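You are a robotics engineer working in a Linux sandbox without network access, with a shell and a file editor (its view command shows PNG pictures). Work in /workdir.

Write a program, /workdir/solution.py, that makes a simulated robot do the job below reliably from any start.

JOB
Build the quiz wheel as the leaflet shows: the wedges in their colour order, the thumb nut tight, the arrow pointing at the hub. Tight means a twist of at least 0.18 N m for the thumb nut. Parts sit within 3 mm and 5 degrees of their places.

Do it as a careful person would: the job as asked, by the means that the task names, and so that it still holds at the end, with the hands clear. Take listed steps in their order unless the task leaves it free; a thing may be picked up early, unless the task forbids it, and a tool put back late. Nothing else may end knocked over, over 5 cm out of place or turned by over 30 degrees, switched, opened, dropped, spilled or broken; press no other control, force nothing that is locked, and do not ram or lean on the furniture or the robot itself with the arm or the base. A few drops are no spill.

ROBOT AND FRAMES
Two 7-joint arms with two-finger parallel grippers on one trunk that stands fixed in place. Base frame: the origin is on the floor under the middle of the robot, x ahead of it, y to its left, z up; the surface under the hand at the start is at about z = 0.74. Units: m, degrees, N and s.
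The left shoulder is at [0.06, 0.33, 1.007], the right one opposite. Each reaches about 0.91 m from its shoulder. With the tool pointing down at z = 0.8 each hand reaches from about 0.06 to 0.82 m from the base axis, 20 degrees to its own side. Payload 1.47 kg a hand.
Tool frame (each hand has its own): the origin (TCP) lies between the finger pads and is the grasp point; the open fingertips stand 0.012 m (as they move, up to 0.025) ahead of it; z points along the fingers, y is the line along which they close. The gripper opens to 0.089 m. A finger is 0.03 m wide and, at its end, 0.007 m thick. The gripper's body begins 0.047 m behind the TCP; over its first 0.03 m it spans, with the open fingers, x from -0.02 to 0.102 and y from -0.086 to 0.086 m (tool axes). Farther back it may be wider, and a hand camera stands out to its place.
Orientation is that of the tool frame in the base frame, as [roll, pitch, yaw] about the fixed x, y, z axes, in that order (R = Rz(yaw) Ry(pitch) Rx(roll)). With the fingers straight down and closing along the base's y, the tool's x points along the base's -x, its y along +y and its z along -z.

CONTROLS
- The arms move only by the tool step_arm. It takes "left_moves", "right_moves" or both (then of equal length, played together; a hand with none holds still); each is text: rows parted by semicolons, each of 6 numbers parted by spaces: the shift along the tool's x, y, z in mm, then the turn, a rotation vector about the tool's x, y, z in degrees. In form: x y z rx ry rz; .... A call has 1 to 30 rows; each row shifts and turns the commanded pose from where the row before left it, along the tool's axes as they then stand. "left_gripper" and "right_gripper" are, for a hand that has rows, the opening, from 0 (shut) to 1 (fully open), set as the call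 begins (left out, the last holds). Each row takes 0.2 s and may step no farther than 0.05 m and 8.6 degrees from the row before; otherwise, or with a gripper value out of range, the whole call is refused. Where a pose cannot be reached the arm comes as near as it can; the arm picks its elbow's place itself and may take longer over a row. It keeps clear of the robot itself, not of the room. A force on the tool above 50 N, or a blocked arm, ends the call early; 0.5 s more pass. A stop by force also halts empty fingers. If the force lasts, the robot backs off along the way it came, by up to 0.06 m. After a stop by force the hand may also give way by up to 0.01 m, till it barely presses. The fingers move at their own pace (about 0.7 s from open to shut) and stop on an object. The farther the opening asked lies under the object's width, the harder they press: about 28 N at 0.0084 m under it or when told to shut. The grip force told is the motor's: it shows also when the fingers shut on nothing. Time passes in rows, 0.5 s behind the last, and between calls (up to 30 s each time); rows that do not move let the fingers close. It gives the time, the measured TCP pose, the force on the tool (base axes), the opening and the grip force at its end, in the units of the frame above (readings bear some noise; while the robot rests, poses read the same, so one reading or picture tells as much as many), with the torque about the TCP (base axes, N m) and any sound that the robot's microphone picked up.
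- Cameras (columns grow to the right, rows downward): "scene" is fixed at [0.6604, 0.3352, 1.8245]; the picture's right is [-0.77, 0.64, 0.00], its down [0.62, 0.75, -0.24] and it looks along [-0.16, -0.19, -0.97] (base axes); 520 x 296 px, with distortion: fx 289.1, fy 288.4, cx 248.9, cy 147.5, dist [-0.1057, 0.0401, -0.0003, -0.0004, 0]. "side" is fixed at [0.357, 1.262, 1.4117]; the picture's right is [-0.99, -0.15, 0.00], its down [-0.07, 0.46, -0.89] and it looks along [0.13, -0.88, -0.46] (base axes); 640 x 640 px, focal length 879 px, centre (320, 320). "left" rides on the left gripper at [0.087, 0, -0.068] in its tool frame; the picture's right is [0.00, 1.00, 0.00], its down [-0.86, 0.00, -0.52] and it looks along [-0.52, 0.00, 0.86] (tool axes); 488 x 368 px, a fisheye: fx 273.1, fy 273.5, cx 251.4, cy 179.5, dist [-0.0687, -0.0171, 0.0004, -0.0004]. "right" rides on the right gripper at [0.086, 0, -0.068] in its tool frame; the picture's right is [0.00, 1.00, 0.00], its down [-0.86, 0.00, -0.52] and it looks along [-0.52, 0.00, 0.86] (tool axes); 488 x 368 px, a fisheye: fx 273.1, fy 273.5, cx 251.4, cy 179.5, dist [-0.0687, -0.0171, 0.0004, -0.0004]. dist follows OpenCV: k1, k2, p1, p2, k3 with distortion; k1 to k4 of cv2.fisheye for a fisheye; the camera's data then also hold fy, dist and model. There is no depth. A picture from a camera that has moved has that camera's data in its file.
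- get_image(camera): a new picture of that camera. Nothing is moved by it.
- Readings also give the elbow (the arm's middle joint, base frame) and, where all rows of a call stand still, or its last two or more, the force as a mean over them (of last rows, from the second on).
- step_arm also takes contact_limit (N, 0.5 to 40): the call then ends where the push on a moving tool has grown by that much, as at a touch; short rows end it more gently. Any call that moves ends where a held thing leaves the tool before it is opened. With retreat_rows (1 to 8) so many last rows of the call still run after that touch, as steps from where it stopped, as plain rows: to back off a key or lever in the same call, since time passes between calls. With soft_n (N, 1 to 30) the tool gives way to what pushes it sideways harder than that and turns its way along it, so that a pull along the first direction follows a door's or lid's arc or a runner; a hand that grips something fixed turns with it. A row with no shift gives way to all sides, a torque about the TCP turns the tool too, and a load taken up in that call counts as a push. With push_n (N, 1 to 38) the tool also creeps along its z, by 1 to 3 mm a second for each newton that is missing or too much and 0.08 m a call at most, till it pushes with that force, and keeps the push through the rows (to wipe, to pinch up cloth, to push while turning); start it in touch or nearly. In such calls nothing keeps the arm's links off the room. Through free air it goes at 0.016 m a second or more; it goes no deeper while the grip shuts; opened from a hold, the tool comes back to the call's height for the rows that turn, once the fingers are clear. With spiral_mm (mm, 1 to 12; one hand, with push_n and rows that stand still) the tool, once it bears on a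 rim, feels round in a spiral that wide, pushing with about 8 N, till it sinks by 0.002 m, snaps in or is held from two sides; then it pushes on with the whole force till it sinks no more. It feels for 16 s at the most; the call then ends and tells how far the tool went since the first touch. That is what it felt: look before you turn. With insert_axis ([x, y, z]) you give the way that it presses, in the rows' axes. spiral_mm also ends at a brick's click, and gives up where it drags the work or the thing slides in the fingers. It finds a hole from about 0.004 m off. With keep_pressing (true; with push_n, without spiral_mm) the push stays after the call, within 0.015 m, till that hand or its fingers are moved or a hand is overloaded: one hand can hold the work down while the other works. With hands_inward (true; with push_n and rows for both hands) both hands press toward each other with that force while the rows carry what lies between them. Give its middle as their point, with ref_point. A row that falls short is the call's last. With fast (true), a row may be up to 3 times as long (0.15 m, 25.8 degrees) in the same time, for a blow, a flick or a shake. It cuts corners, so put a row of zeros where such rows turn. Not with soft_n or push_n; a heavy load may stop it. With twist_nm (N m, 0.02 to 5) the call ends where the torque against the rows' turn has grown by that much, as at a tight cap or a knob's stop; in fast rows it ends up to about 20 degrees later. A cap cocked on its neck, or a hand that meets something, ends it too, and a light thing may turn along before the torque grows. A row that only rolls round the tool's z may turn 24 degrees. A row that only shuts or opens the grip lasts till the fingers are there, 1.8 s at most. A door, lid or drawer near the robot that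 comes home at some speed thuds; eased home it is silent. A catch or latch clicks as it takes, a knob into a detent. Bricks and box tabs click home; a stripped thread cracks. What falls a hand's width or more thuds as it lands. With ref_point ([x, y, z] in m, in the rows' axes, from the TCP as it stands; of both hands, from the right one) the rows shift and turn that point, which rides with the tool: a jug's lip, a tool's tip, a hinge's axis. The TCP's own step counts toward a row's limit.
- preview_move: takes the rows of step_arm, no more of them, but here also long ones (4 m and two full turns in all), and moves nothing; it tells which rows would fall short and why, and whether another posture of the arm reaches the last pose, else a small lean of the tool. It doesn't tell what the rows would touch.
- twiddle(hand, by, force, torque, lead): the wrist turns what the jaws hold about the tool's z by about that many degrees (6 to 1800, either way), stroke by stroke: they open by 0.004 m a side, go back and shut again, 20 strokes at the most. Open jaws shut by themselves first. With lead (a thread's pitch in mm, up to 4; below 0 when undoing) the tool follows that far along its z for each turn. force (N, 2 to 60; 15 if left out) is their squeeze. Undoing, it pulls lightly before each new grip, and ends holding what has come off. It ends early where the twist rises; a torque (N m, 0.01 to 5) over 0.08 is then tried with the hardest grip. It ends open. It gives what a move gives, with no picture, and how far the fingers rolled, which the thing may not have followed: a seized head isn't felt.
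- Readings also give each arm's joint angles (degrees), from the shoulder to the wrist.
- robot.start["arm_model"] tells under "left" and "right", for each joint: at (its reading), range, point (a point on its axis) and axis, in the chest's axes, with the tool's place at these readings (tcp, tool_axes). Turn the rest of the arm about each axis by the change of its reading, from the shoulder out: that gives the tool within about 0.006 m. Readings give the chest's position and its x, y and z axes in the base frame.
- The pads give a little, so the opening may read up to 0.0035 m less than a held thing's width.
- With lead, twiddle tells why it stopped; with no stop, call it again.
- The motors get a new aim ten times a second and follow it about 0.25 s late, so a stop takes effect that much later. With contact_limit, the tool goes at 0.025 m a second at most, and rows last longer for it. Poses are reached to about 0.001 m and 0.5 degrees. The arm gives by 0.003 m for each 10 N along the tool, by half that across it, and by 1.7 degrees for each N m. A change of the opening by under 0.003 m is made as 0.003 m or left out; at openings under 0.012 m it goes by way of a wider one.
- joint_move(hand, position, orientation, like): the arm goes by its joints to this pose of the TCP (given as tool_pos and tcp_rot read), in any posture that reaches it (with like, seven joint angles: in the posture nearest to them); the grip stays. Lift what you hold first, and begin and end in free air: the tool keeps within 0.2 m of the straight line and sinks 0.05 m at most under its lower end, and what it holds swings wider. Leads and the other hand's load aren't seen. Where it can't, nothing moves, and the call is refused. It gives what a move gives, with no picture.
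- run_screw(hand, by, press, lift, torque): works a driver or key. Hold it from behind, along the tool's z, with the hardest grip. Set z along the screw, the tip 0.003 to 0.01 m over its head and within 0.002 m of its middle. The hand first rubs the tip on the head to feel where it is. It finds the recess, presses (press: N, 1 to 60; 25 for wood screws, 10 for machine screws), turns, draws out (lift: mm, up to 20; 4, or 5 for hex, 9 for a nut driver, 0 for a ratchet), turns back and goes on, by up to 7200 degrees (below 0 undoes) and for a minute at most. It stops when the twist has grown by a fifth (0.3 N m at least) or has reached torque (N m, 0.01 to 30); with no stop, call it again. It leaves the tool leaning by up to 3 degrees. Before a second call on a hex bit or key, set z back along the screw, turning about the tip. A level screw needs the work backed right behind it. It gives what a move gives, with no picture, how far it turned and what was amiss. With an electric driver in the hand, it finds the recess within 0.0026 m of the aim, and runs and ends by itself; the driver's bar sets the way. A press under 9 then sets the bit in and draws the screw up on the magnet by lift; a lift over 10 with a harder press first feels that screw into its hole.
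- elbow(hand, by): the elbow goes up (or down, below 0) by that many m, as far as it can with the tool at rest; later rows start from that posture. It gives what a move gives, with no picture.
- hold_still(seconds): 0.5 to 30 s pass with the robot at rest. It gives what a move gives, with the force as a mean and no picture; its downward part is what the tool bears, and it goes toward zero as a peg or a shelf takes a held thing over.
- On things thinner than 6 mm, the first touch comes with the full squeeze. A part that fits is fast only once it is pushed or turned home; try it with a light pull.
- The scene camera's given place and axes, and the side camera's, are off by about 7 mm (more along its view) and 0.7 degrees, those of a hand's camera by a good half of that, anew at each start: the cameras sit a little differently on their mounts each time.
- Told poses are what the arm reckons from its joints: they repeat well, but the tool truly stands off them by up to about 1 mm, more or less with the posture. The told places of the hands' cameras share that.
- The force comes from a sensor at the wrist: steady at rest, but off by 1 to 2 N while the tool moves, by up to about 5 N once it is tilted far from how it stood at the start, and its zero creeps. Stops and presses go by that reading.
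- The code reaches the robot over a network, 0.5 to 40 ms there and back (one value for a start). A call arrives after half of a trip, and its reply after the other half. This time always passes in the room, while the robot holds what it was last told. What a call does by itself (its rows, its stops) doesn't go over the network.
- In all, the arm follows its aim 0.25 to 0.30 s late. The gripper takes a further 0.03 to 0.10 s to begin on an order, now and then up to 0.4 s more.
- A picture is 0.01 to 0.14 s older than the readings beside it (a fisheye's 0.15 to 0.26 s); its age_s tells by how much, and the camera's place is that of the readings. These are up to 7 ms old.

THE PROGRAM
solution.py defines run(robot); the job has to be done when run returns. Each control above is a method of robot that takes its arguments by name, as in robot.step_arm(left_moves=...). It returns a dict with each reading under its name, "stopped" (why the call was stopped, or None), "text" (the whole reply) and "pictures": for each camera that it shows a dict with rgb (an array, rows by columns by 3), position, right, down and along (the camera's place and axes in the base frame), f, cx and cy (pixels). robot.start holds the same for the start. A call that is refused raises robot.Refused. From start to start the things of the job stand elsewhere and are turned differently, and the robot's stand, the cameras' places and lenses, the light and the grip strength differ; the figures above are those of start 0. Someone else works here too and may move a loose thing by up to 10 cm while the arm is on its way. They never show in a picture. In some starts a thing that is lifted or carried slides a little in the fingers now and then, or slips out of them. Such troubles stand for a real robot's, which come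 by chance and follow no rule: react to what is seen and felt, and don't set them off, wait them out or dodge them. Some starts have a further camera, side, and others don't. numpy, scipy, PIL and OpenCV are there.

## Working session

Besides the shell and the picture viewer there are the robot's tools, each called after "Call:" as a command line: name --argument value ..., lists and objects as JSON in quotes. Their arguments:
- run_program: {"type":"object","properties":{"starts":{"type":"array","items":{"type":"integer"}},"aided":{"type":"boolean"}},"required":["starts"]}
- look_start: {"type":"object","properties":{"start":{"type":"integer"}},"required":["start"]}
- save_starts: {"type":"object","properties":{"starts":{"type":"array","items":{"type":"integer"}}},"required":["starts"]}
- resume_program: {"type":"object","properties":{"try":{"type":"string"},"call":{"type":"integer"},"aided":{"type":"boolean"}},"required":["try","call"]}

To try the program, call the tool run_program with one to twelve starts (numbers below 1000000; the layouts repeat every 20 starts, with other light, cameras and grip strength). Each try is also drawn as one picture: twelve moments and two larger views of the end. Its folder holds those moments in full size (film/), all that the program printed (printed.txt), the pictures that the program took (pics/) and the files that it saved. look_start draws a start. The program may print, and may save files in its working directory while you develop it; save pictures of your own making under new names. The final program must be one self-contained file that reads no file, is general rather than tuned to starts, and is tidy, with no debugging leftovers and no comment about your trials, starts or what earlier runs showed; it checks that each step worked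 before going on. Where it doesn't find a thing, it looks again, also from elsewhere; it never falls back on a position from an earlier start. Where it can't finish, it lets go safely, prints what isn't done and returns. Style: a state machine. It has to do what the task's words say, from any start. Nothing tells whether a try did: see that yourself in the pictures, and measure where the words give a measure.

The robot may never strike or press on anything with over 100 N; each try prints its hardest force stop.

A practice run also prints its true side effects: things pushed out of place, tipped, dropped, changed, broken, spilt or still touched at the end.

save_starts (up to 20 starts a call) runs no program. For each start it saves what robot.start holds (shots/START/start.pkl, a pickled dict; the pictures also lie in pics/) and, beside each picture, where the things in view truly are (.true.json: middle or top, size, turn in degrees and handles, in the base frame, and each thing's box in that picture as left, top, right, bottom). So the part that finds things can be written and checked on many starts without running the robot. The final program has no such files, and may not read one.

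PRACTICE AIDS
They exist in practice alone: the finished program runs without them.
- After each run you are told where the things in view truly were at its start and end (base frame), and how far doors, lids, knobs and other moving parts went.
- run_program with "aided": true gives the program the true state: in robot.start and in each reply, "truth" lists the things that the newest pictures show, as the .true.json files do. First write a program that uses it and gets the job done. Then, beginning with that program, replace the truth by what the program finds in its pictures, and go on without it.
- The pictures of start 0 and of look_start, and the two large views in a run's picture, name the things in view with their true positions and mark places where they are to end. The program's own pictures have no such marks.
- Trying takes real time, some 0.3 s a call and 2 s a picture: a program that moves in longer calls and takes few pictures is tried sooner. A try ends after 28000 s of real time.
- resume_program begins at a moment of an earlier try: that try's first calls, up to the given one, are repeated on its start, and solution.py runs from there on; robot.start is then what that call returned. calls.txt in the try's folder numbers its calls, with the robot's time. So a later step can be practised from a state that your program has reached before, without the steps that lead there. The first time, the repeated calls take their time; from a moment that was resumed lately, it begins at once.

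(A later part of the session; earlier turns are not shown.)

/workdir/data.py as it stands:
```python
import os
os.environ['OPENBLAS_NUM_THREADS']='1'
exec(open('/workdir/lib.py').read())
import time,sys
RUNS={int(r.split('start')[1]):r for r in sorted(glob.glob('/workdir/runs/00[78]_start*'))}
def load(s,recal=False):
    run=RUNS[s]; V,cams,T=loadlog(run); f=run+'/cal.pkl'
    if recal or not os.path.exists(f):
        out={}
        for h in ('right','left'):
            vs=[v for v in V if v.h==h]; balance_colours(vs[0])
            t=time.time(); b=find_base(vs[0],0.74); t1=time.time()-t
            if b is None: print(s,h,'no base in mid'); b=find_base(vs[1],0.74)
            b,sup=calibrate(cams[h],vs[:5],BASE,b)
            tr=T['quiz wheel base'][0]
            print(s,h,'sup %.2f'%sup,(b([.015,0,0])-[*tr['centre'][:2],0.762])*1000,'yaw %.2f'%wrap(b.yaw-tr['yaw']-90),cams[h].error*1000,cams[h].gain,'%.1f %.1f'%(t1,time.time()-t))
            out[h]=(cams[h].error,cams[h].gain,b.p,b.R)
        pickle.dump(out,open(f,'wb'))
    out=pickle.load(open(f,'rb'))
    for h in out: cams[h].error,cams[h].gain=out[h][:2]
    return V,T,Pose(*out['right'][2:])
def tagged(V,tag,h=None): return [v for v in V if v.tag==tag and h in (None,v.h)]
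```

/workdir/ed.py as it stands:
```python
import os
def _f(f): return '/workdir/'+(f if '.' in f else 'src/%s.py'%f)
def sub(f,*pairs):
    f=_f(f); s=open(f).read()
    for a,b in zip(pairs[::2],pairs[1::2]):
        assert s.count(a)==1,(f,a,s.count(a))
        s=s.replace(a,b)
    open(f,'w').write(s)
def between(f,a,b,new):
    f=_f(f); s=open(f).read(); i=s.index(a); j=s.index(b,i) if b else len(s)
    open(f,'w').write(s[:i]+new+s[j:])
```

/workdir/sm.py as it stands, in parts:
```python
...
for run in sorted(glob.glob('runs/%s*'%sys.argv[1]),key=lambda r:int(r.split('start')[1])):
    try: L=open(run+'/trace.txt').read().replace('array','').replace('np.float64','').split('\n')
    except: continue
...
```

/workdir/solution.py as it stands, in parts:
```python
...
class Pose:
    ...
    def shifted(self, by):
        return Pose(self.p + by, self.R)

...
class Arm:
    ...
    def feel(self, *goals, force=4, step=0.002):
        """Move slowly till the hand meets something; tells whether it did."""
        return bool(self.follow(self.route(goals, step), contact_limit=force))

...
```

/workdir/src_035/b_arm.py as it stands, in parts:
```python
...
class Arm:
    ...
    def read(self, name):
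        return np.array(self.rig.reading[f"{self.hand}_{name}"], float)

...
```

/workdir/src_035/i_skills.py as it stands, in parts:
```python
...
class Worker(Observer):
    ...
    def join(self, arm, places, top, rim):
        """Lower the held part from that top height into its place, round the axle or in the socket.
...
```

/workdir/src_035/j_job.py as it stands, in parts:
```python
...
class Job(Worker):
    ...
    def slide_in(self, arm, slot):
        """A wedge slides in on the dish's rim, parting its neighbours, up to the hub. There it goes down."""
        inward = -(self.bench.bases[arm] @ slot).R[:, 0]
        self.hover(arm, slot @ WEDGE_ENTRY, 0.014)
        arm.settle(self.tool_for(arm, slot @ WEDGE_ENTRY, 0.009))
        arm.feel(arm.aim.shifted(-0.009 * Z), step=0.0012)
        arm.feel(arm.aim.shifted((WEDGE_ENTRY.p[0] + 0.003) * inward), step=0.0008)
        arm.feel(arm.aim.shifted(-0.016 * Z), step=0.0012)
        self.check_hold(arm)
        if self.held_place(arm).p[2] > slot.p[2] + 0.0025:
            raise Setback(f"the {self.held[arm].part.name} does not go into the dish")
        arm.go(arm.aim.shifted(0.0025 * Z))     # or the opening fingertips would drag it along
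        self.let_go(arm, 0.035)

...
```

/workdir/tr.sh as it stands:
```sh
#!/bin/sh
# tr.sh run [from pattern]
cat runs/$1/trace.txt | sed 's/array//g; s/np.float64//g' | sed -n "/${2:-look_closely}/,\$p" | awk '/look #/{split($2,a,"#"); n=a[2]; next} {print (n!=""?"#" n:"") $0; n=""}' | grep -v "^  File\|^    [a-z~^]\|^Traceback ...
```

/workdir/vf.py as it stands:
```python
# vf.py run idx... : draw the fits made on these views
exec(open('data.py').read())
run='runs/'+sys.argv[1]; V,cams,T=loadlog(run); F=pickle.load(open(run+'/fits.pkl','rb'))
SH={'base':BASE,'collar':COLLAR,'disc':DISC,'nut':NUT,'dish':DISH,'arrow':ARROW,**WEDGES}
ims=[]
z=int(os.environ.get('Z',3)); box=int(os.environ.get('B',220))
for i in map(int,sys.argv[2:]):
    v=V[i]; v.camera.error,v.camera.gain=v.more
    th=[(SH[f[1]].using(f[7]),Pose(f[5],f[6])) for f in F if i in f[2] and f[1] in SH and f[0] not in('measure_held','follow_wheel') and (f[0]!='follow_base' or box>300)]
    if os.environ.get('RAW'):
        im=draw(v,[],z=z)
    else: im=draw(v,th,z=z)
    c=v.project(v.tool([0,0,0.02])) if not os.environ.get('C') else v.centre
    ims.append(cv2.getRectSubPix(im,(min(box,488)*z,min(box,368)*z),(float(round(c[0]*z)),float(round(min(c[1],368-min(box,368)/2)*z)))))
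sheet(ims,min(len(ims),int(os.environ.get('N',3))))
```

```bash
cd /workdir && ./tr.sh 035_start188 | sed -n '/STATE WEDGES call 221/,$p' | sed -n '9,45p' | cut -c1-200; ./tr.sh 035_start188 | sed -n '/STATE WEDGES/,/STATE WEDGES call 171/p' | tail -16 | cut -c1-200; N=3 Z=1 python3 vf.py 035_start188 33 34 35 36 37 38
```

```text
SETBACK WEDGES the red wedge does not go into the dish
   call 238 step_arm left {'contact_limit': 4} -> row 28 (left): touch [454.5 236.2 785.9] F [-0.9, -0.5, 1.9] T [0.18, -0.04, 0.05] w 0.0127 t 426.3
  let_go red wedge [-104.5  168.3  -15.3] yaw -104.1 tilt 12.7 F [-0.9 -0.5  1.9] call 238
#39   fit follow_base group2 sup 0.91 n269 moved [-0.4  0.8  0.1] [-0.   0.   0.1]
  follow_wheel call 244 cpu 0.1 {0: '-0.6/2.1'}
STATE WEDGES call 244 t 434.4
#41  look_closely call 253 cpu 1.3 ('red wedge', '[457.  229.1 747.6] yaw -101.1 tilt 12.1')
  plan_grip call 253 cpu 1.3 ('round', 'cost 5.0 lean 15 roll -109 open 27')
#42   fit take red sup 0.99 n105 moved [ 1.1  0.2 -0.8] [ 1.2  0.1 -0.4]
   call 259 step_arm left {'contact_limit': 4} -> row 15 (left): touch [453.6 234.4 785.4] F [-1.1, -0.2, 1.6] T [0.02, -0.1, 0.04] w 0.0269 t 458.4
  take call 260 cpu 0.1 ('red wedge', 0.0132, ([-0.5,  0. ,  0. ]))
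#43   fit measure_held red sup 0.97 n81 moved [ 0.5  0.7 -2.2] [-0.   0.5 -2.6]
  measure_held call 265 cpu 0.0 (([-0.3,  0.2,  2.3]), ([-0.2, -0.2,  2.6]), 0.0127)
   fit follow_base group2 sup 0.94 n222 moved [ 0.3 -0.8  0. ] [ 0.  -0.  -0.1]
   call 268 step_arm left {'contact_limit': 4} ->  [567.  134.5 825.2] F [-0.4, -1.1, 1.6] T [0.1, -0.04, 0.0] w 0.0127 t 475.8
   call 269 step_arm left {'contact_limit': 4} ->  [566.7 113.2 825.5] F [-0.6, -0.1, 0.3] T [-0.01, -0.06, -0.02] w 0.0127 t 482.2
   call 270 step_arm left {'contact_limit': 4} ->  [568.6 107.3 824.6] F [-0.4, 0.3, 1.1] T [0.08, -0.06, -0.01] w 0.0127 t 484.3
   call 271 step_arm left {'contact_limit': 4} -> row 11 (left): touch [568.9 107.4 816.1] F [-0.5, -0.4, 1.0] T [0.05, -0.07, -0.01] w 0.0127 t 487.0
  let_go red wedge [ 1.  47.2 17. ] yaw 89.2 tilt 0.1 F [-0.6  0.8  0.2] call 272
#45   fit follow_base group2 sup 0.89 n271 moved [-0.2  1.   0.1] [0.  0.  0.1]
  follow_wheel call 280 cpu 0.1 {0: '-2.4/2.8', 1: '-0.1/-0.8'}
   fit wedges red sup 0.93 n138 moved [ 1.3 -1.4  2.4] [-0.1 -0.6 -0.2]
STATE WEDGES call 280 t 497.7
#47  look_closely call 289 cpu 1.7 ('yellow wedge', '[600.5 239.  747.9] yaw -2.3 tilt 2.9')
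  plan_grip call 289 cpu 0.5 ('round', 'cost 0.2 lean 3 roll -43 open 27')
#48   fit take yellow sup 0.80 n91 moved [-0.   0.3 -0.5] [-0.2 -0.1  0.1]
   call 295 step_arm left {'contact_limit': 4} -> row 15 (left): touch [601.5 241.1 783.4] F [0.0, -0.8, 1.1] T [0.1, 0.05, 0.01] w 0.0269 t 520.0
  take call 296 cpu 0.1 ('yellow wedge', 0.0127, ([-1.,  0.,  0.]))
#49   fit measure_held yellow sup 0.76 n70 moved [-0.1  1.3 -0.6] [-0.9  0.1 -0.3]
  measure_held call 301 cpu 0.2 (([-0. , -0.1,  0.6]), ([ 0. , -1. ,  0.3]), 0.0127)
   fit follow_base group2 sup 0.88 n218 moved [ 0.5 -1.3  0.1] [ 0. -0.  0.]
   call 305 step_arm left {'contact_limit': 4} ->  [518.  116.  822.4] F [-0.1, -0.3, 2.3] T [0.06, -0.03, 0.0] w 0.0127 t 536.4
   call 306 step_arm left {'contact_limit': 4} ->  [533.5 100.9 821.8] F [0.1, -0.4, 1.2] T [0.08, 0.08, 0.01] w 0.0127 t 542.8
   call 307 step_arm left {'contact_limit': 4} ->  [537.9  98.  821.1] F [-1.1, 0.4, 0.0] T [0.08, 0.07, -0.01] w 0.0127 t 544.9
   call 308 step_arm left {'contact_limit': 4} -> row 8 (left): touch [537.7  97.8 814.9] F [-0.7, 0.6, 0.6] T [0.05, 0.01, 0.01] w 0.0127 t 547.0
  let_go yellow wedge [-33.5  34.6  19.2] yaw 134.7 tilt 0.4 F [-1.8  1.4 -0.5] call 309
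#51   fit follow_base group2 sup 0.87 n271 moved [-0.2  1.2  0. ] [-0.  0.  0.]
#97   fit take arrow sup 0.88 n99 moved [-0.7 -0.5 -0.1] [-0.1  0.4 -0.3]
   call 623 step_arm left {'contact_limit': 4} ->  [ 418.1 -100.3  921.4] F [0.0, -0.1, 1.2] T [0.11, 0.03, 0.0] w 0.0415 t 1201.1
  take call 624 cpu 0.1 ('arrow', 0.0281, ([-0.9,  0. ,  0.9]))
  let_go arrow [-149.8 -196.7   87.2] yaw 13.4 tilt 28.0 F [ 0.6 -0.4 -0.2] call 624
#98   fit measure_held arrow sup 0.86 n126 moved [-1.4  0.2 -0.7] [-0.3  0.6 -0.1]
  measure_held call 631 cpu 0.2 (([-3. ,  0. ,  1.5]), ([-0.3, -0.6,  0.1]), 0.0281)
   fit follow_base group2 sup 0.86 n203 moved [-0.4 -0.5 -0. ] [ 0.  0. -0.]
   call 635 step_arm left {'contact_limit': 5} ->  [695.6  72.7 827.9] F [-2.3, 0.2, 5.7] T [0.09, 0.07, 0.01] w 0.0281 t 1225.7
   call 636 step_arm left {'push_n': 15} ->  [697.   72.3 827.7] F [-5.2, 1.2, 15.5] T [0.16, 0.27, 0.0] w 0.0281 t 1227.3
  let_go arrow [123.5  -0.6 -16.7] yaw 179.8 tilt 0.2 F [-5.2  1.2 15.5] call 636
   SHORT call 638 left 1 from [696.8  72.3 847.7] yaw 2.6 tilt 179.3 goal [696.8  72.3 847.7] yaw 2.6 tilt 179.3 at [695.6  72.9 836.9] yaw 2.6 tilt 179.4 joints [41.7, 57.2, -36.7, 60.5, 31.8, 70.8, 
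STATE CHECK call 639 t 1231.0
#99   fit follow_base group2 sup 0.89 n234 moved [0.5 0.5 0.1] [-0.  0.  0.]
  follow_wheel call 643 cpu 0.5 {0: '0.2/0.5', 1: '1.0/-0.7', 2: '-0.5/0.8', 3: '-1.1/1.3', 4: '-1.5/0.9', 5: '-1.9/0.0', 6: '-1.6/-0.4', 7: '-1.4/-0.4'}
#101   fit check arrow sup 0.79 n208 moved [ 0.4 -2.   0.4] [-0.8 -1.9  0.1]
   call 651 joint_move left {} ->  [350.1 440.  999.5] F [-0.1, -0.6, 0.9] T [0.09, -0.01, -0.01] w 0.0888 t 1250.3
```

View /workdir/v/a.png

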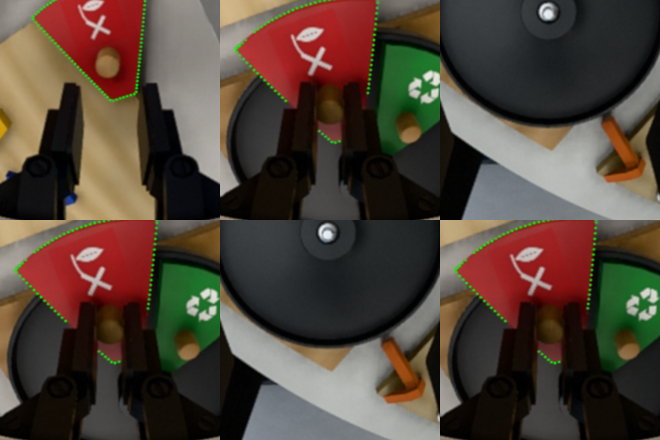

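```bash
cd /workdir && cat > t61.py <<'EOF'
import glob,re,sys,numpy as np
rows=[]
for d in sorted(glob.glob(f'runs/{sys.argv[1]}_start*')):
    t=open(d+'/trace.txt').read().replace('np.float64','')
    for blk in t.split('STATE ')[1:]:
        if not blk.startswith('WEDGES'): continue
        k=blk.rfind('measure_held call')
        if k<0: continue
        b=blk[k:]
        calls=re.findall(r"call \d+ step_arm \w+ \{'contact_limit': 4\} -> (.*?)\[([^\]]*)\] F \[([^\]]*)\]",b)
        if len(calls)<3: continue
        P=[np.array(c[1].split(),float) for c in calls]; F=[np.array(c[2].split(','),float) for c in calls]
        fail='does not go into' in b
        lg=re.search(r'let_go \w+ wedge \[([^\]]*)\]',b)
        # last lowering call
        n=next((i for i in range(2,len(calls)) if P[i][2]<P[i-1][2]-3),len(calls)-1 if not fail else min(3,len(calls)-1))
        rows.append((d[-3:],'T' if 'touch' in calls[0][0] else '-',round(F[0][2],1),round(P[0][2]-P[n][2],1),round(P[n-1][2]-P[n][2],1),''.join('T' if 'touch' in c[0] else '-' for c in calls[1:n]),round(float(np.linalg.norm((P[n]-P[0])[:2])),1),lg and float(lg.group(1).split()[2]),'FAIL' if fail else ''))
a=np.array([r[3] for r in rows if not r[-1]]); print(len(rows),'entry above seat',np.percentile(a,[0,10,25,50,75,90,100]))
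print('touched',[r[3] for r in rows if r[1]=='T'])
print('F>1.5',[r[3] for r in rows if r[1]=='-' and r[2]>1.5])
print('F<1.5',[r[3] for r in rows if r[1]=='-' and r[2]<=1.5])
print('dist',np.percentile([r[6] for r in rows],[0,10,25,50,75,90,100]))
print('letgo z',np.percentile([r[7] for r in rows if r[7]],[0,10,25,50,75,90,100]))
for r in rows:
    if r[-1]: print(*r)
EOF
python3 t61.py 035 | sed 's/np.float64//g; s/[()]//g'; grep -n "RIM\|DISH\b\|DISH_\|WEDGE_HEIGHT\|HUB_" src/e_parts.py src/h_bench.py | head -20
```

```text
101 entry above seat [6.3 7.  7.3 7.7 8.1 8.5 9.1]
touched []
F>1.5 [7.3, 7.5, 8.0, 6.8, 7.3, 6.8, 8.0, 7.4, 7.6, 7.9, 8.5, 8.5, 6.5, 9.1, 7.5, 7.1, 7.0, 7.8, 7.2, 7.8, 7.2, 7.1, 7.7, 7.8, 8.7, 6.7, 7.0, 7.1]
F<1.5 [7.1, 6.3, 8.0, 7.9, 7.4, 7.7, 7.2, 7.7, 8.0, 8.2, 8.3, 7.9, 8.0, 7.6, 8.5, 9.1, 8.7, 8.3, 8.2, 7.5, 8.6, 8.8, 7.5, 7.6, 7.3, 0.4, 8.1, 7.9, 7.8, 8.5, 8.0, 7.6, 6.6, 7.2, 7.6, 7.4, 8.6, -0.7, -0.4, 39.9, 8.3, 7.8, 7.1, 7.5, 8.0, 7.5, 8.1, 7.5, 6.5, 8.0, 8.5, 7.5, 6.9, 7.3, 7.4, 6.8, 8.3, 7.8, 8.2, 8.0, 7.6, 7.1, 7.1, -0.6, 9.0, 7.7, 8.1, 7.0, 7.6, 8.7, 8.1, 7.6, 8.3]
dist [ 25.3  26.4  26.8  27.1  27.4  27.9 152.7]
letgo z [-15.3   17.5   17.9   18.4   18.8   19.44  20.2 ]
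185 - 1.1 0.4 0.3 -- 26.5 None FAIL
188 - 0.4 -0.7 0.4 -- 26.5 None FAIL
188 - 0.3 -0.4 0.4 -- 26.9 None FAIL
188 - 0.4 39.9 40.4 --T 152.7 -15.3 FAIL
193 - 0.4 -0.6 -0.1 -- 27.0 None FAIL
src/e_parts.py:26:DISH_FLOOR, DISH_RIM, HUB_HEIGHT = 0.005, 0.012, 0.030
src/e_parts.py:28:WEDGE_HEIGHT, KNOB_HEIGHT = 0.010, 0.026
src/e_parts.py:51:DISH = Shape([Prism(circle(0.0998, 120), 0, DISH_RIM, step=0.005)], "black", "outline",
src/e_parts.py:52:             caps=[Prism(circle(0.020, 20), 0, HUB_HEIGHT)])
src/e_parts.py:54:WEDGES = {colour: Shape([Prism(wedge_outline(), 0, WEDGE_HEIGHT, step=0.0025)], colour, "outline",
src/e_parts.py:55:                        caps=[Prism(circle(0.0068, 12), WEDGE_HEIGHT, KNOB_HEIGHT)])
src/h_bench.py:56:        dish = [(DISH.using("top"), place) for part, place in self.built.items() if part.shape is DISH]
src/h_bench.py:67:        return Pose(R=turn(Z, angle)) @ Pose([KNOB_RADIUS, 0, COLLAR_HEIGHT + DISH_FLOOR])
src/h_bench.py:115:             Part("dish", DISH, dish, 0.7, round_grips(0.040, (0.012,))),
```

```bash
cd /workdir && for s in 185 193; do ./tr.sh 035_start$s | grep -B9 -A16 "does not go into the dish" | grep -v "SETBACK the\|look_closely\|plan_grip" | cut -c1-190; echo; done
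```

```text
   call 265 step_arm left {'contact_limit': 4} -> row 15 (left): touch [480.7 281.6 783.3] F [-0.5, -0.1, 0.0] T [0.01, -0.07, 0.01] w 0.0265 t 435.1
  take call 266 cpu 0.1 ('blue wedge', 0.0128, ([-0.2,  0. ,  0. ]))
#49   fit measure_held blue sup 0.99 n72 moved [-0.1 -0.2 -0.9] [-1.   0.5  0. ]
  measure_held call 271 cpu 0.0 (([0.4, 0. , 0.9]), ([ 0. ,  1.1, -0. ]), 0.0128)
   fit follow_base group2 sup 0.64 n134 moved [ 1.6 -0.7  0. ] [-0.   0.  -0.9]
   call 275 step_arm left {'contact_limit': 4} ->  [389.1  -2.4 822.4] F [-0.3, -0.1, 1.1] T [-0.04, -0.04, 0.02] w 0.0128 t 449.7
   call 276 step_arm left {'contact_limit': 4} ->  [410.7  -4.5 822.4] F [-0.1, 0.2, -0.3] T [-0.01, -0.1, 0.01] w 0.0128 t 456.1
   call 277 step_arm left {'contact_limit': 4} ->  [415.4  -5.2 822.3] F [-2.8, 0.3, 2.1] T [0.12, -0.04, 0.02] w 0.0128 t 458.4
   call 278 step_arm left {'contact_limit': 4} -> row 4 (left): touch [415.4  -5.5 822. ] F [-3.1, 0.4, 1.3] T [0.08, 0.0, 0.01] w 0.0128 t 459.7
SETBACK WEDGES the blue wedge does not go into the dish
#50   fit follow_base group2 sup 0.83 n274 moved [-1.6  0.4  0. ] [0.  0.  0.8]
  follow_wheel call 284 cpu 0.2 {0: '-2.2/1.4', 1: '-2.4/1.7', 2: '-2.4/1.9'}
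STATE WEDGES call 284 t 470.6
#51   fit measure_held blue sup 0.96 n71 moved [ 0.2  0.2 -0.2] [ 0.5 -0.5  4. ]
  measure_held call 289 cpu 0.0 (([-0.1, -0.1,  1.1]), ([ 0.2,  0.4, -4. ]), 0.0128)
   fit follow_base group2 sup 0.69 n135 moved [ 1.6 -0.1  0. ] [-0.   0.  -0.7]
   call 293 step_arm left {'contact_limit': 4} ->  [389.6  -2.4 822.5] F [-0.4, -0.4, 0.5] T [0.02, -0.06, 0.01] w 0.0128 t 487.9
   call 294 step_arm left {'contact_limit': 4} ->  [410.   -6.1 822.8] F [-0.6, 0.0, 0.0] T [-0.01, -0.1, 0.01] w 0.0128 t 494.2
   call 295 step_arm left {'contact_limit': 4} ->  [415.9  -6.3 822.3] F [-2.2, -0.1, -0.6] T [0.03, -0.07, 0.01] w 0.0128 t 496.6
   call 296 step_arm left {'contact_limit': 4} -> row 10 (left): touch [415.7  -6.5 814.4] F [-1.0, -0.2, 0.1] T [0.03, -0.1, 0.01] w 0.0128 t 499.2
  let_go blue wedge [-47.9   1.8  18.9] yaw 177.4 tilt 0.2 F [-1.3 -0.2 -1.1] call 297
#53   fit follow_base group2 sup 0.91 n265 moved [-1.4  0.4  0. ] [-0.   0.   0.7]
  follow_wheel call 305 cpu 0.2 {0: '-3.0/1.4', 1: '-3.4/2.0', 2: '-3.4/1.8', 3: '-2.6/-2.6'}
   fit wedges blue sup 0.94 n132 moved [ 0.2 -0.2  0.4] [-0.7 -0.3  0.7]
STATE WEDGES call 305 t 509.0
#55  overlook call 311 cpu 2.6 (([416., 276., 740.]), '[ 462.1 -284.4  751.5] yaw 1.3 tilt 0.0', {'green wedge': []})

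   call 299 step_arm left {'contact_limit': 4} -> row 15 (left): touch [288.6 340.2 783.4] F [-0.3, -0.3, 0.7] T [0.04, 0.02, 0.01] w 0.0265 t 504.1
  take call 300 cpu 0.1 ('green wedge', 0.0128, ([-0.3,  0. ,  0. ]))
#53   fit measure_held green sup 0.95 n72 moved [ 0.4  0.2 -0.9] [ 0.7 -0.4 -0.3]
  measure_held call 305 cpu 0.0 (([-0.8, -0.4,  0.9]), ([ 0.3, -0.8,  0.3]), 0.0128)
   fit follow_base group2 sup 0.71 n217 moved [0.1 1.3 0. ] [ 0.   0.  -0.2]
   call 307 step_arm left {'contact_limit': 4} ->  [349.4  -6.8 823.2] F [0.5, -0.4, 0.4] T [0.01, 0.07, 0.0] w 0.0128 t 518.5
   call 308 step_arm left {'contact_limit': 4} ->  [363.8  10.4 822.9] F [-1.2, -0.9, 2.4] T [0.06, 0.03, 0.02] w 0.0128 t 524.9
   call 309 step_arm left {'contact_limit': 4} ->  [367.8  13.  823.7] F [-2.3, -2.1, 2.5] T [0.04, 0.03, 0.03] w 0.0128 t 527.3
   call 310 step_arm left {'contact_limit': 4} -> row 4 (left): touch [367.8  12.9 823.8] F [-1.8, -1.8, 1.6] T [0.03, 0.03, 0.01] w 0.0128 t 528.6
SETBACK WEDGES the green wedge does not go into the dish
#54   fit follow_base group2 sup 0.74 n257 moved [-0.2 -0.9  0. ] [0.  0.  0.1]
#56   fit follow_base group2 sup 0.76 n262 moved [ 0.2 -0.1  0. ] [ 0.  0. -0.]
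  follow_wheel call 322 cpu 0.2 {0: '-2.6/1.6', 1: '-2.3/0.9', 2: '-0.0/-0.1', 3: '1.3/-0.2'}
STATE WEDGES call 322 t 545.8
#57   fit measure_held green sup 0.98 n71 moved [ 0.1  0.  -0.3] [-1.1  0.2  0.7]
  measure_held call 327 cpu 0.0 (([-0.5, -0.5,  1.2]), ([ 0.4,  0.4, -0.4]), 0.0128)
   fit follow_base group2 sup 0.70 n210 moved [ 0.2  0.8 -0. ] [ 0.   0.  -0.1]
   call 331 step_arm left {'contact_limit': 4} ->  [346.8  -4.8 822.8] F [-0.3, 0.0, 0.3] T [-0.03, -0.07, 0.0] w 0.0128 t 563.1
   call 332 step_arm left {'contact_limit': 4} ->  [363.4  11.2 822.6] F [-0.4, 0.4, -0.1] T [-0.01, -0.05, 0.0] w 0.0128 t 569.5
   call 333 step_arm left {'contact_limit': 4} -> row 8 (left): touch [366.7  14.1 821.8] F [-0.6, -1.1, -0.8] T [0.02, -0.02, 0.0] w 0.0128 t 571.7
   call 334 step_arm left {'contact_limit': 4} -> row 11 (left): touch [366.8  13.5 813.8] F [-0.2, -0.6, 0.3] T [0.0, -0.02, 0.0] w 0.0128 t 574.5
  let_go green wedge [-33.4 -33.7  18.1] yaw -134.4 tilt 0.1 F [-0.7  0.  -0.3] call 335
#59   fit follow_base group2 sup 0.94 n270 moved [-0.3 -0.5  0. ] [-0.   0.   0.1]
  follow_wheel call 343 cpu 0.4 {0: '-2.9/1.0', 1: '-3.4/2.3', 2: '0.2/-0.2', 3: '-1.1/1.4', 4: '-0.6/1.7'}
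   fit wedges green sup 0.74 n135 moved [ 2.1 -0.7  2.6] [2.5 0.1 0.4]
   call 346 step_arm left {'contact_limit': 4} -> row 15 (left): touch [341.8  -9.  811.9] F [-0.1, 0.2, 1.3] T [0.0, -0.06, 0.01] w 0.0 t 592.8
```

```bash
cd /workdir && ./tr.sh 035_start192 | sed -n '/STATE ARROW/,$p' | grep -v "SETBACK the\|follow_" | cut -c1-200 | head -50; echo;  ./tr.sh 035_start195 | sed -n '/STATE ARROW/,$p' | grep -v "SETBACK the\|follow_" | cut -c1-200 | head -42
```

```text
STATE ARROW call 561 t 1016.4
#98  overlook call 568 cpu 3.0 (([ 316., -351.,  740.]), '[ 413.2 -342.7  751.2] yaw -3.0 tilt 0.0', {'arrow': [([ 285., -482.,  763.])]})
#100  look_closely call 577 cpu 2.3 ('arrow', '[ 283.7 -482.3  764.4] yaw 73.9 tilt 97.1')
  plan_grip call 577 cpu 9.9 ('post', 'cost 3.1 lean 7 roll 24 open 26')
#101   fit take arrow sup 0.94 n104 moved [ 0.3 -0.1  0. ] [ 0.4 -0.1  0.7]
   call 583 step_arm right {'contact_limit': 4} ->  [ 252.6 -474.8  783.2] F [0.0, 0.1, 0.1] T [-0.01, 0.02, 0.01] w 0.0257 t 1059.4
  take call 584 cpu 0.1 ('arrow', 0.0136, ([-0.3,  0. ,  0.7]))
#102   fit measure_held arrow sup 0.45 n112 moved [-0.8  0.9  1.9] [ 0.9  0.2 -0.1]
  measure_held call 590 cpu 0.7 (([-0.3,  0. ,  0.7]), ([0., 0., 0.]), 0.0133)
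SETBACK ARROW the arrow has shifted in the fingers
STATE ARROW call 596 t 1088.5
#104   fit measure_held arrow sup 0.46 n113 moved [-0.5  1.   1. ] [ 1.7  0.3 -0.4]
  measure_held call 602 cpu 0.6 (([-0.3,  0. ,  0.7]), ([0., 0., 0.]), 0.0133)
SETBACK ARROW the arrow has shifted in the fingers
STATE ARROW call 608 t 1120.0
#106   fit measure_held arrow sup 0.49 n113 moved [-0.4  1.7  1.3] [ 1.  -0.1  0.2]
  measure_held call 614 cpu 0.8 (([-0.3,  0. ,  0.7]), ([0., 0., 0.]), 0.0133)
SETBACK ARROW the arrow has shifted in the fingers
   call 618 step_arm right {'contact_limit': 4} -> row 24 (right): touch [ 324.  -350.2  789.5] F [0.2, 0.2, 0.5] T [-0.06, 0.03, 0.01] w 0.0128 t 1150.5
  let_go arrow [ -29.6 -287.8    4.8] yaw 85.1 tilt 90.1 F [0.2 0.2 0.5] call 618
STATE ARROW call 625 t 1161.8
   call 627 joint_move left {} ->  [ 349.8  440.1 1000. ] F [-0.2, 0.3, 0.0] T [-0.07, -0.03, -0.01] w 0.0887 t 1169.0
#109  look_closely call 633 cpu 2.2 ('arrow', '[ 355.  -350.3  759.2] yaw 89.7 tilt 83.4')
  plan_grip call 633 cpu 19.7 ('post', 'cost 1.7 lean 14 roll 2 open 26')
#110   fit take arrow sup 0.85 n102 moved [-0.5 -0.3 -0. ] [ 0.4 -0.1  0.3]
   call 638 step_arm right {'contact_limit': 4} ->  [ 330.9 -346.   783.2] F [-0.1, 0.4, 0.1] T [-0.06, -0.02, 0.02] w 0.0257 t 1204.7
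  take call 639 cpu 0.1 ('arrow', 0.0121, ([-0.2,  0. ,  0.1]))
#111   fit measure_held arrow sup 0.86 n106 moved [-0.7 -0.9  1. ] [ 1.7  0.1 -0. ]
  measure_held call 645 cpu 0.8 (([-0.8,  0.8, -0.5]), ([ 0.2, -1.7, -0.2]), 0.0121)
#112   fit take arrow sup 0.83 n108 moved [-0.2 -0.2  0.1] [-0.1 -0.3 -0.2]
   call 649 step_arm left {'contact_limit': 4} ->  [ 418.9 -102.   922.1] F [-0.1, 0.2, 0.0] T [-0.04, 0.02, 0.01] w 0.0417 t 1227.1
  take call 650 cpu 0.1 ('arrow', 0.0281, ([ 0.2,  0. , -0.4]))
  let_go arrow [ 62.9 -79.7  87.2] yaw 10.0 tilt 25.9 F [ 0.7 -0.1  0.3] call 650
#113   fit measure_held arrow sup 0.80 n125 moved [-0.9 -0.3 -0.8] [-0.2  0.5 -0.1]
  measure_held call 657 cpu 0.2 (([-1.3,  0.4,  0.4]), ([-0.1, -0.5,  0.1]), 0.0281)
   call 661 step_arm left {'contact_limit': 5} -> row 14 (left): touch [483.8 -51.7 827.3] F [-0.8, 0.7, 0.6] T [-0.07, -0.03, 0.0] w 0.0281 t 1251.4
   call 662 step_arm left {'push_n': 15} ->  [485.  -52.2 827.2] F [-4.2, 4.2, 15.6] T [0.18, 0.2, -0.01] w 0.0281 t 1252.9
  let_go arrow [123.6  -0.9 -16.7] yaw -180.0 tilt 0.1 F [-4.2  4.2 15.6] call 662
   SHORT call 664 left 1 from [484.8 -52.2 847.2] yaw 4.7 tilt 179.5 goal [484.8 -52.2 847.2] yaw 4.7 tilt 179.5 at [483.9 -52.1 837.7] yaw 4.6 tilt 179.5 joints [55.7, 28.0, -15.4, 102.6, 8.8, 50.3, 
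STATE CHECK call 665 t 1256.5
#116   fit check arrow sup 0.79 n206 moved [-1.1 -1.5 -0.2] [-1.1 -0.9 -0.3]

STATE ARROW call 585 t 1056.4
#100  look_closely call 596 cpu 2.3 ('arrow', '[ 530.7 -186.2  759.4] yaw 31.2 tilt 89.1')
  plan_grip call 596 cpu 15.8 ('post', 'cost 2.8 lean 9 roll 101 open 26')
#101   fit take arrow sup 0.80 n135 moved [ 0.3 -0.3 -0.5] [ 0.2 -0.3 -0.1]
   call 602 step_arm right {'contact_limit': 4} ->  [ 523.4 -166.7  781.8] F [1.1, -0.2, -0.1] T [0.01, 0.19, -0.03] w 0.0257 t 1102.8
  take call 603 cpu 0.1 ('arrow', 0.0124, ([-0.5,  0. ,  1.1]))
#102   fit measure_held arrow sup 0.99 n118 moved [  0.9  11.5 -11.7] [-64.7  -0.4  -0.1]
  measure_held call 609 cpu 0.7 (([ 9. ,  0.9, -5.6]), ([ -0.2, -64.7,  -0.1]), 0.0121)
SETBACK ARROW the arrow has shifted in the fingers
STATE ARROW call 615 t 1131.5
   call 617 joint_move left {} ->  [ 350.1  439.9 1000.5] F [-0.3, 0.5, 0.3] T [-0.07, -0.06, 0.01] w 0.0887 t 1141.8
   call 619 step_arm right {'contact_limit': 4} -> row 24 (right): touch [ 498.2 -292.6  841. ] F [0.6, -0.6, 0.3] T [0.0, 0.16, -0.02] w 0.0121 t 1150.3
  let_go arrow [ -39.7 -306.    63.2] yaw -27.7 tilt 154.7 F [ 0.6 -0.6  0.3] call 619
SETBACK ARROW the arrow had to be moved before it can be gripped well
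STATE ARROW call 627 t 1161.9
#106  look_closely call 634 cpu 2.0 ('arrow', '[ 508.4 -272.7  827.5] yaw -30.5 tilt 179.0')
  plan_grip call 634 cpu 5.4 ('post', 'cost 0.6 lean 59 roll 54 open 26')
#107   fit take arrow sup 0.84 n73 moved [ 0.9 -0.5  0. ] [-0.1  0.5 -0.3]
   call 639 step_arm right {'contact_limit': 4} ->  [ 500.4 -287.5  816.7] F [1.0, -0.2, -0.3] T [0.05, 0.11, 0.09] w 0.0257 t 1190.0
  take call 640 cpu 0.1 ('arrow', 0.0124, ([ 0.7,  0. , -0.3]))
#108   fit measure_held arrow sup 0.93 n93 moved [-1.3  2.   1.6] [-1.8  3.  -1.5]
  measure_held call 646 cpu 0.0 (([-2.1,  2.3,  0.1]), ([-0.2,  1.8,  3.3]), 0.0121)
#109   fit take arrow sup 0.89 n105 moved [ 2.6 -0.7  0.1] [-0.6 -0.6  1.8]
   call 650 step_arm left {'contact_limit': 4} ->  [420.7 -98.4 917.6] F [-0.9, 1.0, 0.1] T [-0.09, -0.06, 0.15] w 0.0425 t 1209.8
  take call 651 cpu 0.1 ('arrow', 0.0279, ([-0.4,  0. , -0.1]))
  let_go arrow [-121.9 -174.8  119.7] yaw -179.0 tilt 62.0 F [ 1.2 -0.1 -0.5] call 651
#110   fit measure_held arrow sup 0.86 n108 moved [-1.5 -0.  -0.3] [ 0.  -0.1 -0. ]
  measure_held call 658 cpu 0.2 (([-1.8,  0.1,  0.1]), ([0. , 0.1, 0. ]), 0.0279)
   call 662 step_arm left {'contact_limit': 5} -> row 14 (left): touch [670.   -4.6 826.7] F [-0.7, 1.1, 0.4] T [-0.12, -0.06, 0.02] w 0.0279 t 1231.8
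   call 663 step_arm left {'push_n': 15} ->  [671.4  -4.9 826.3] F [-4.6, 3.7, 14.1] T [0.08, 0.33, 0.06] w 0.0279 t 1233.3
  let_go arrow [123.3  -0.4 -16.7] yaw 179.9 tilt 0.1 F [-4.6  3.7 14.1] call 663
   SHORT call 665 left 1 from [671.4  -4.9 846.3] yaw -2.4 tilt 179.9 goal [671.4  -4.9 846.3] yaw -2.4 tilt 179.9 at [669.8  -4.1 834.1] yaw -2.5 tilt 179.9 joints [31.0, 55.8, -4.5, 54.8, 3.9, 69.5,
STATE CHECK call 666 t 1236.9
#113   fit check arrow sup 0.81 n206 moved [-1.1  0.3  0. ] [ 1.  -0.9 -0. ]
```

View /workdir/runs/035_start180/film.png

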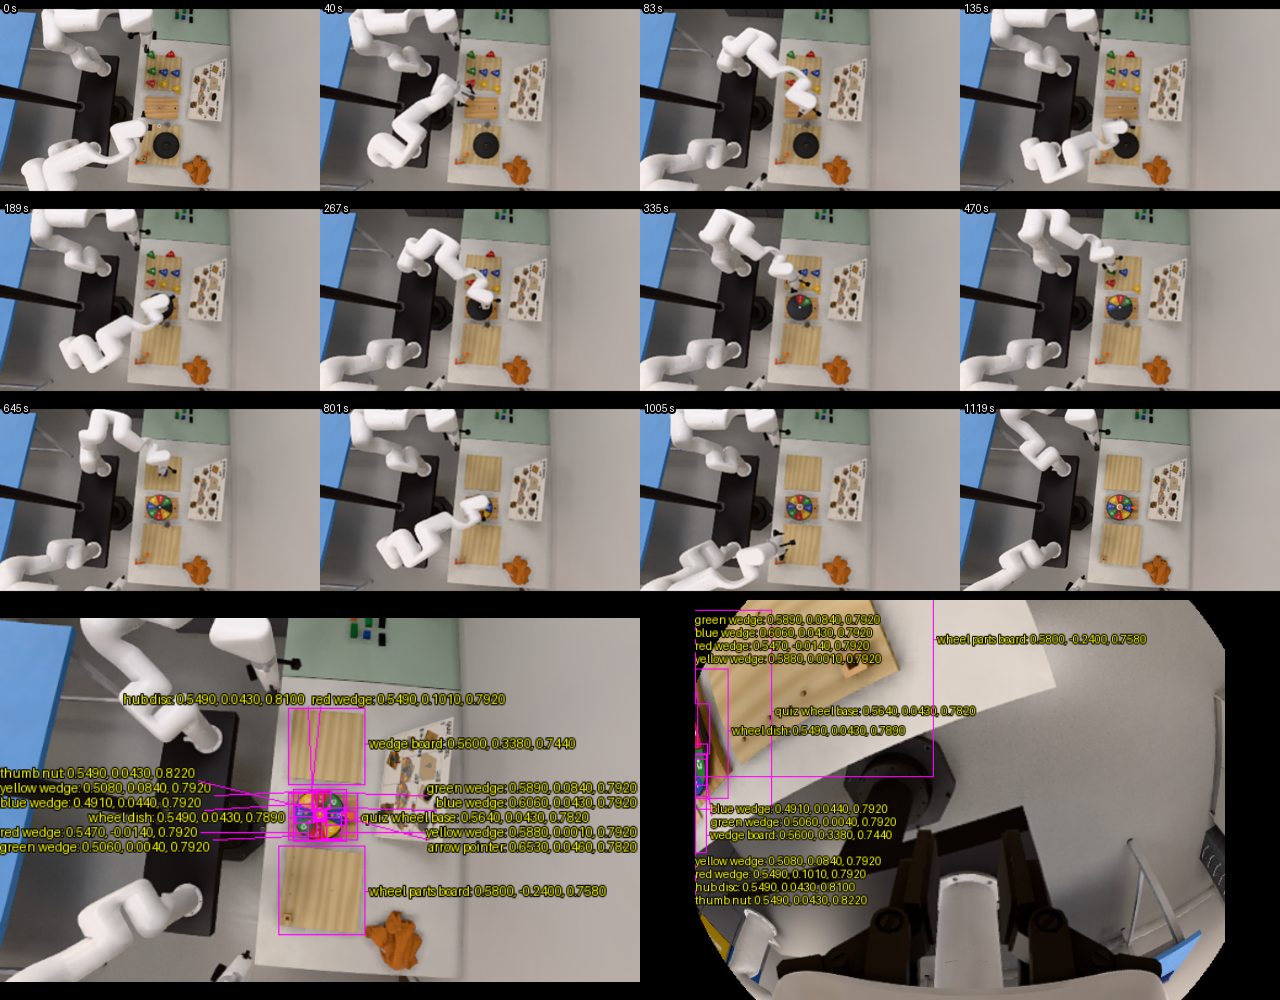

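```bash
cd /workdir && ls runs/035_start180/film | head -20; cat src/h_bench.py | sed -n 1,80p
```

```text
00_0s.png
01_40s.png
02_83s.png
03_135s.png
04_189s.png
05_267s.png
06_335s.png
07_470s.png
08_645s.png
09_801s.png
10_1005s.png
11_1119s.png


# ---------------------------------------------------------------- what is on the table

class Part:
    """A kind of part: its shape, its finder, the support that a close look has to give it,
    and the ways to grip it."""

    def __init__(self, name, shape, find, sure, grips):
        self.name, self.shape, self.find, self.sure, self.grips = name, shape, find, sure, grips
        self.is_wedge = shape in WEDGES.values()
        if self.is_wedge:       # its flanks take on the tint of its neighbours in the dish
            tinted = {"red": "reddish", "yellow": "yellowish"}
            self.as_held = shape.using("outline", colour=tinted.get(shape.colour))
        else:                   # the rings' edges are bevelled
            self.as_held = shape.using("all", trim=0.0004 * (shape in (COLLAR, DISC, NUT)))


class Held:
    """The part in a hand, with its pose in the tool frame and the pose it was taken from."""

    def __init__(self, part, grip, origin):
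        self.part, self.grip, self.pose, self.origin = part, grip, grip.in_hand, origin

    def fingers(self, tool):
        """The hand, as something that hides the part from the other hand's camera."""
        return [(hand_shape(self.grip.width, self.grip.width), tool)]


class Bench:
    """What is known about the table. Each arm keeps its own pose of the base, as the two
    reckon their places a little differently; assembled parts are kept relative to it."""

    SLAB = Shape([Prism(rectangle(-1, 1, -1, 1), -0.3, 0, step=9)], None, None)

    def __init__(self):
        self.table, self.middle, self.board = 0.74, None, None
        self.bases = {}     # arm: the base's pose
        self.loose = {}     # part: the poses in which such parts lie about
        self.fallen = {}    # part: the spot over which it left the fingers
        self.built = {}     # part: its place on the base
        self.wheel = {}     # number in the colour order: that wedge's place on the base

    def move_base(self, arm, pose):
        move = (pose @ self.bases[arm].inverse()).levelled()
        move.p[2] = 0
        self.bases = {each: (move @ base).levelled() for each, base in self.bases.items()}

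    def assembly(self, arm):
        placed = ([(part.shape, place) for part, place in self.built.items()]
                  + [(wedge(number), place) for number, place in self.wheel.items()])
        return [(shape, self.bases[arm] @ place) for shape, place in placed]

    def landmark(self):
        """The base, with the dish if that is on it."""
        dish = [(DISH.using("top"), place) for part, place in self.built.items() if part.shape is DISH]
        return Group([(BASE.using("all"), Pose())] + dish)

    def slot(self, number):
        """The place for a wedge: the free arc is shared among those that are still to come."""
        angle = 45 * (number + 1)
        if self.wheel:
            back = next(k for k in range(1, 9) if (number - k) % 8 in self.wheel)
            ahead = next(k for k in range(1, 9) if (number + k) % 8 in self.wheel)
            first, last = (heading(self.wheel[k % 8](0.02 * X)) for k in (number - back, number + ahead))
            angle = first + back * (45 + wrap(last - first - 45 * (back + ahead)) / (back + ahead))
        return Pose(R=turn(Z, angle)) @ Pose([KNOB_RADIUS, 0, COLLAR_HEIGHT + DISH_FLOOR])

    def holder(self):
        return [(HOLDER, self.board @ HOLDER_PLACE)] if self.board else []

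    def lying(self, skip=None):
        return [(part.shape, pose) for part, poses in self.loose.items()
                for pose in poses if pose is not skip]

    def fixtures(self):
        """The table, and the leaflet that leans back just behind the middle of the work."""
        return [(self.SLAB, Pose(self.table * Z)), (LEAFLET, Pose(self.middle + 0.17 * X, turn(Y, -59)))]

    def obstacles(self, arm):
```

```bash
cd /workdir && python3 - <<'EOF'
from ed import sub
sub('src/j_job.py','arm.feel(arm.aim.shifted(-0.009 * Z), step=0.0012)','arm.feel(arm.aim.shifted(-0.0105 * Z), step=0.0012)')
EOF
./build.sh && python3 - <<'EOF'
import ast,re,collections
src=open('/workdir/solution.py').read(); t=ast.parse(src)
names=collections.Counter()
for n in ast.walk(t):
    if isinstance(n,ast.Name) and isinstance(n.ctx,ast.Load): names[n.id]+=1
    if isinstance(n,ast.Attribute) and isinstance(n.ctx,ast.Load): names[n.attr]+=1
defs=[]
for n in ast.walk(t):
    if isinstance(n,(ast.FunctionDef,ast.ClassDef)): defs.append(n.name)
    if isinstance(n,ast.Name) and isinstance(n.ctx,ast.Store): defs.append(n.id)
    if isinstance(n,ast.Attribute) and isinstance(n.ctx,ast.Store): defs.append(n.attr)
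    if isinstance(n,(ast.Import,ast.ImportFrom)): defs+= [a.asname or a.name for a in n.names]
print('unused',sorted({d for d in defs if not names[d] and not d.startswith('__')}))
for f in ast.walk(t):
    if isinstance(f,ast.FunctionDef):
        used={n.id for n in ast.walk(f) if isinstance(n,ast.Name) and isinstance(n.ctx,ast.Load)}
        u=[a.arg for a in f.args.args if a.arg not in used and a.arg!='self']
        st={n.id for n in ast.walk(f) if isinstance(n,ast.Name) and isinstance(n.ctx,ast.Store)}-used-{'_'}
        if u or st: print(f.name,u,st)
print(max(len(l) for l in src.split('\n')), [i+1 for i,l in enumerate(src.split('\n')) if len(l)>115])
print(re.findall(r'.*(?:open\(|pickle|truth|start\d|trial|debug|TODO|print\().*',src))
EOF
```

```text
1942 solution.py
unused ['_', 'check', 'collar', 'disc', 'nut', 'run', 'survey', 'tighten']
blobs [] {'count'}
115 []
['                print(f"The {arm.hand} hand could not withdraw: {setback}.")', '                print(f"Setback while trying to {state.value}: {setback}.")', '        print("Not done: " + "; ".join(step.value for step in undone) if undone else "The wheel is built.")']
```

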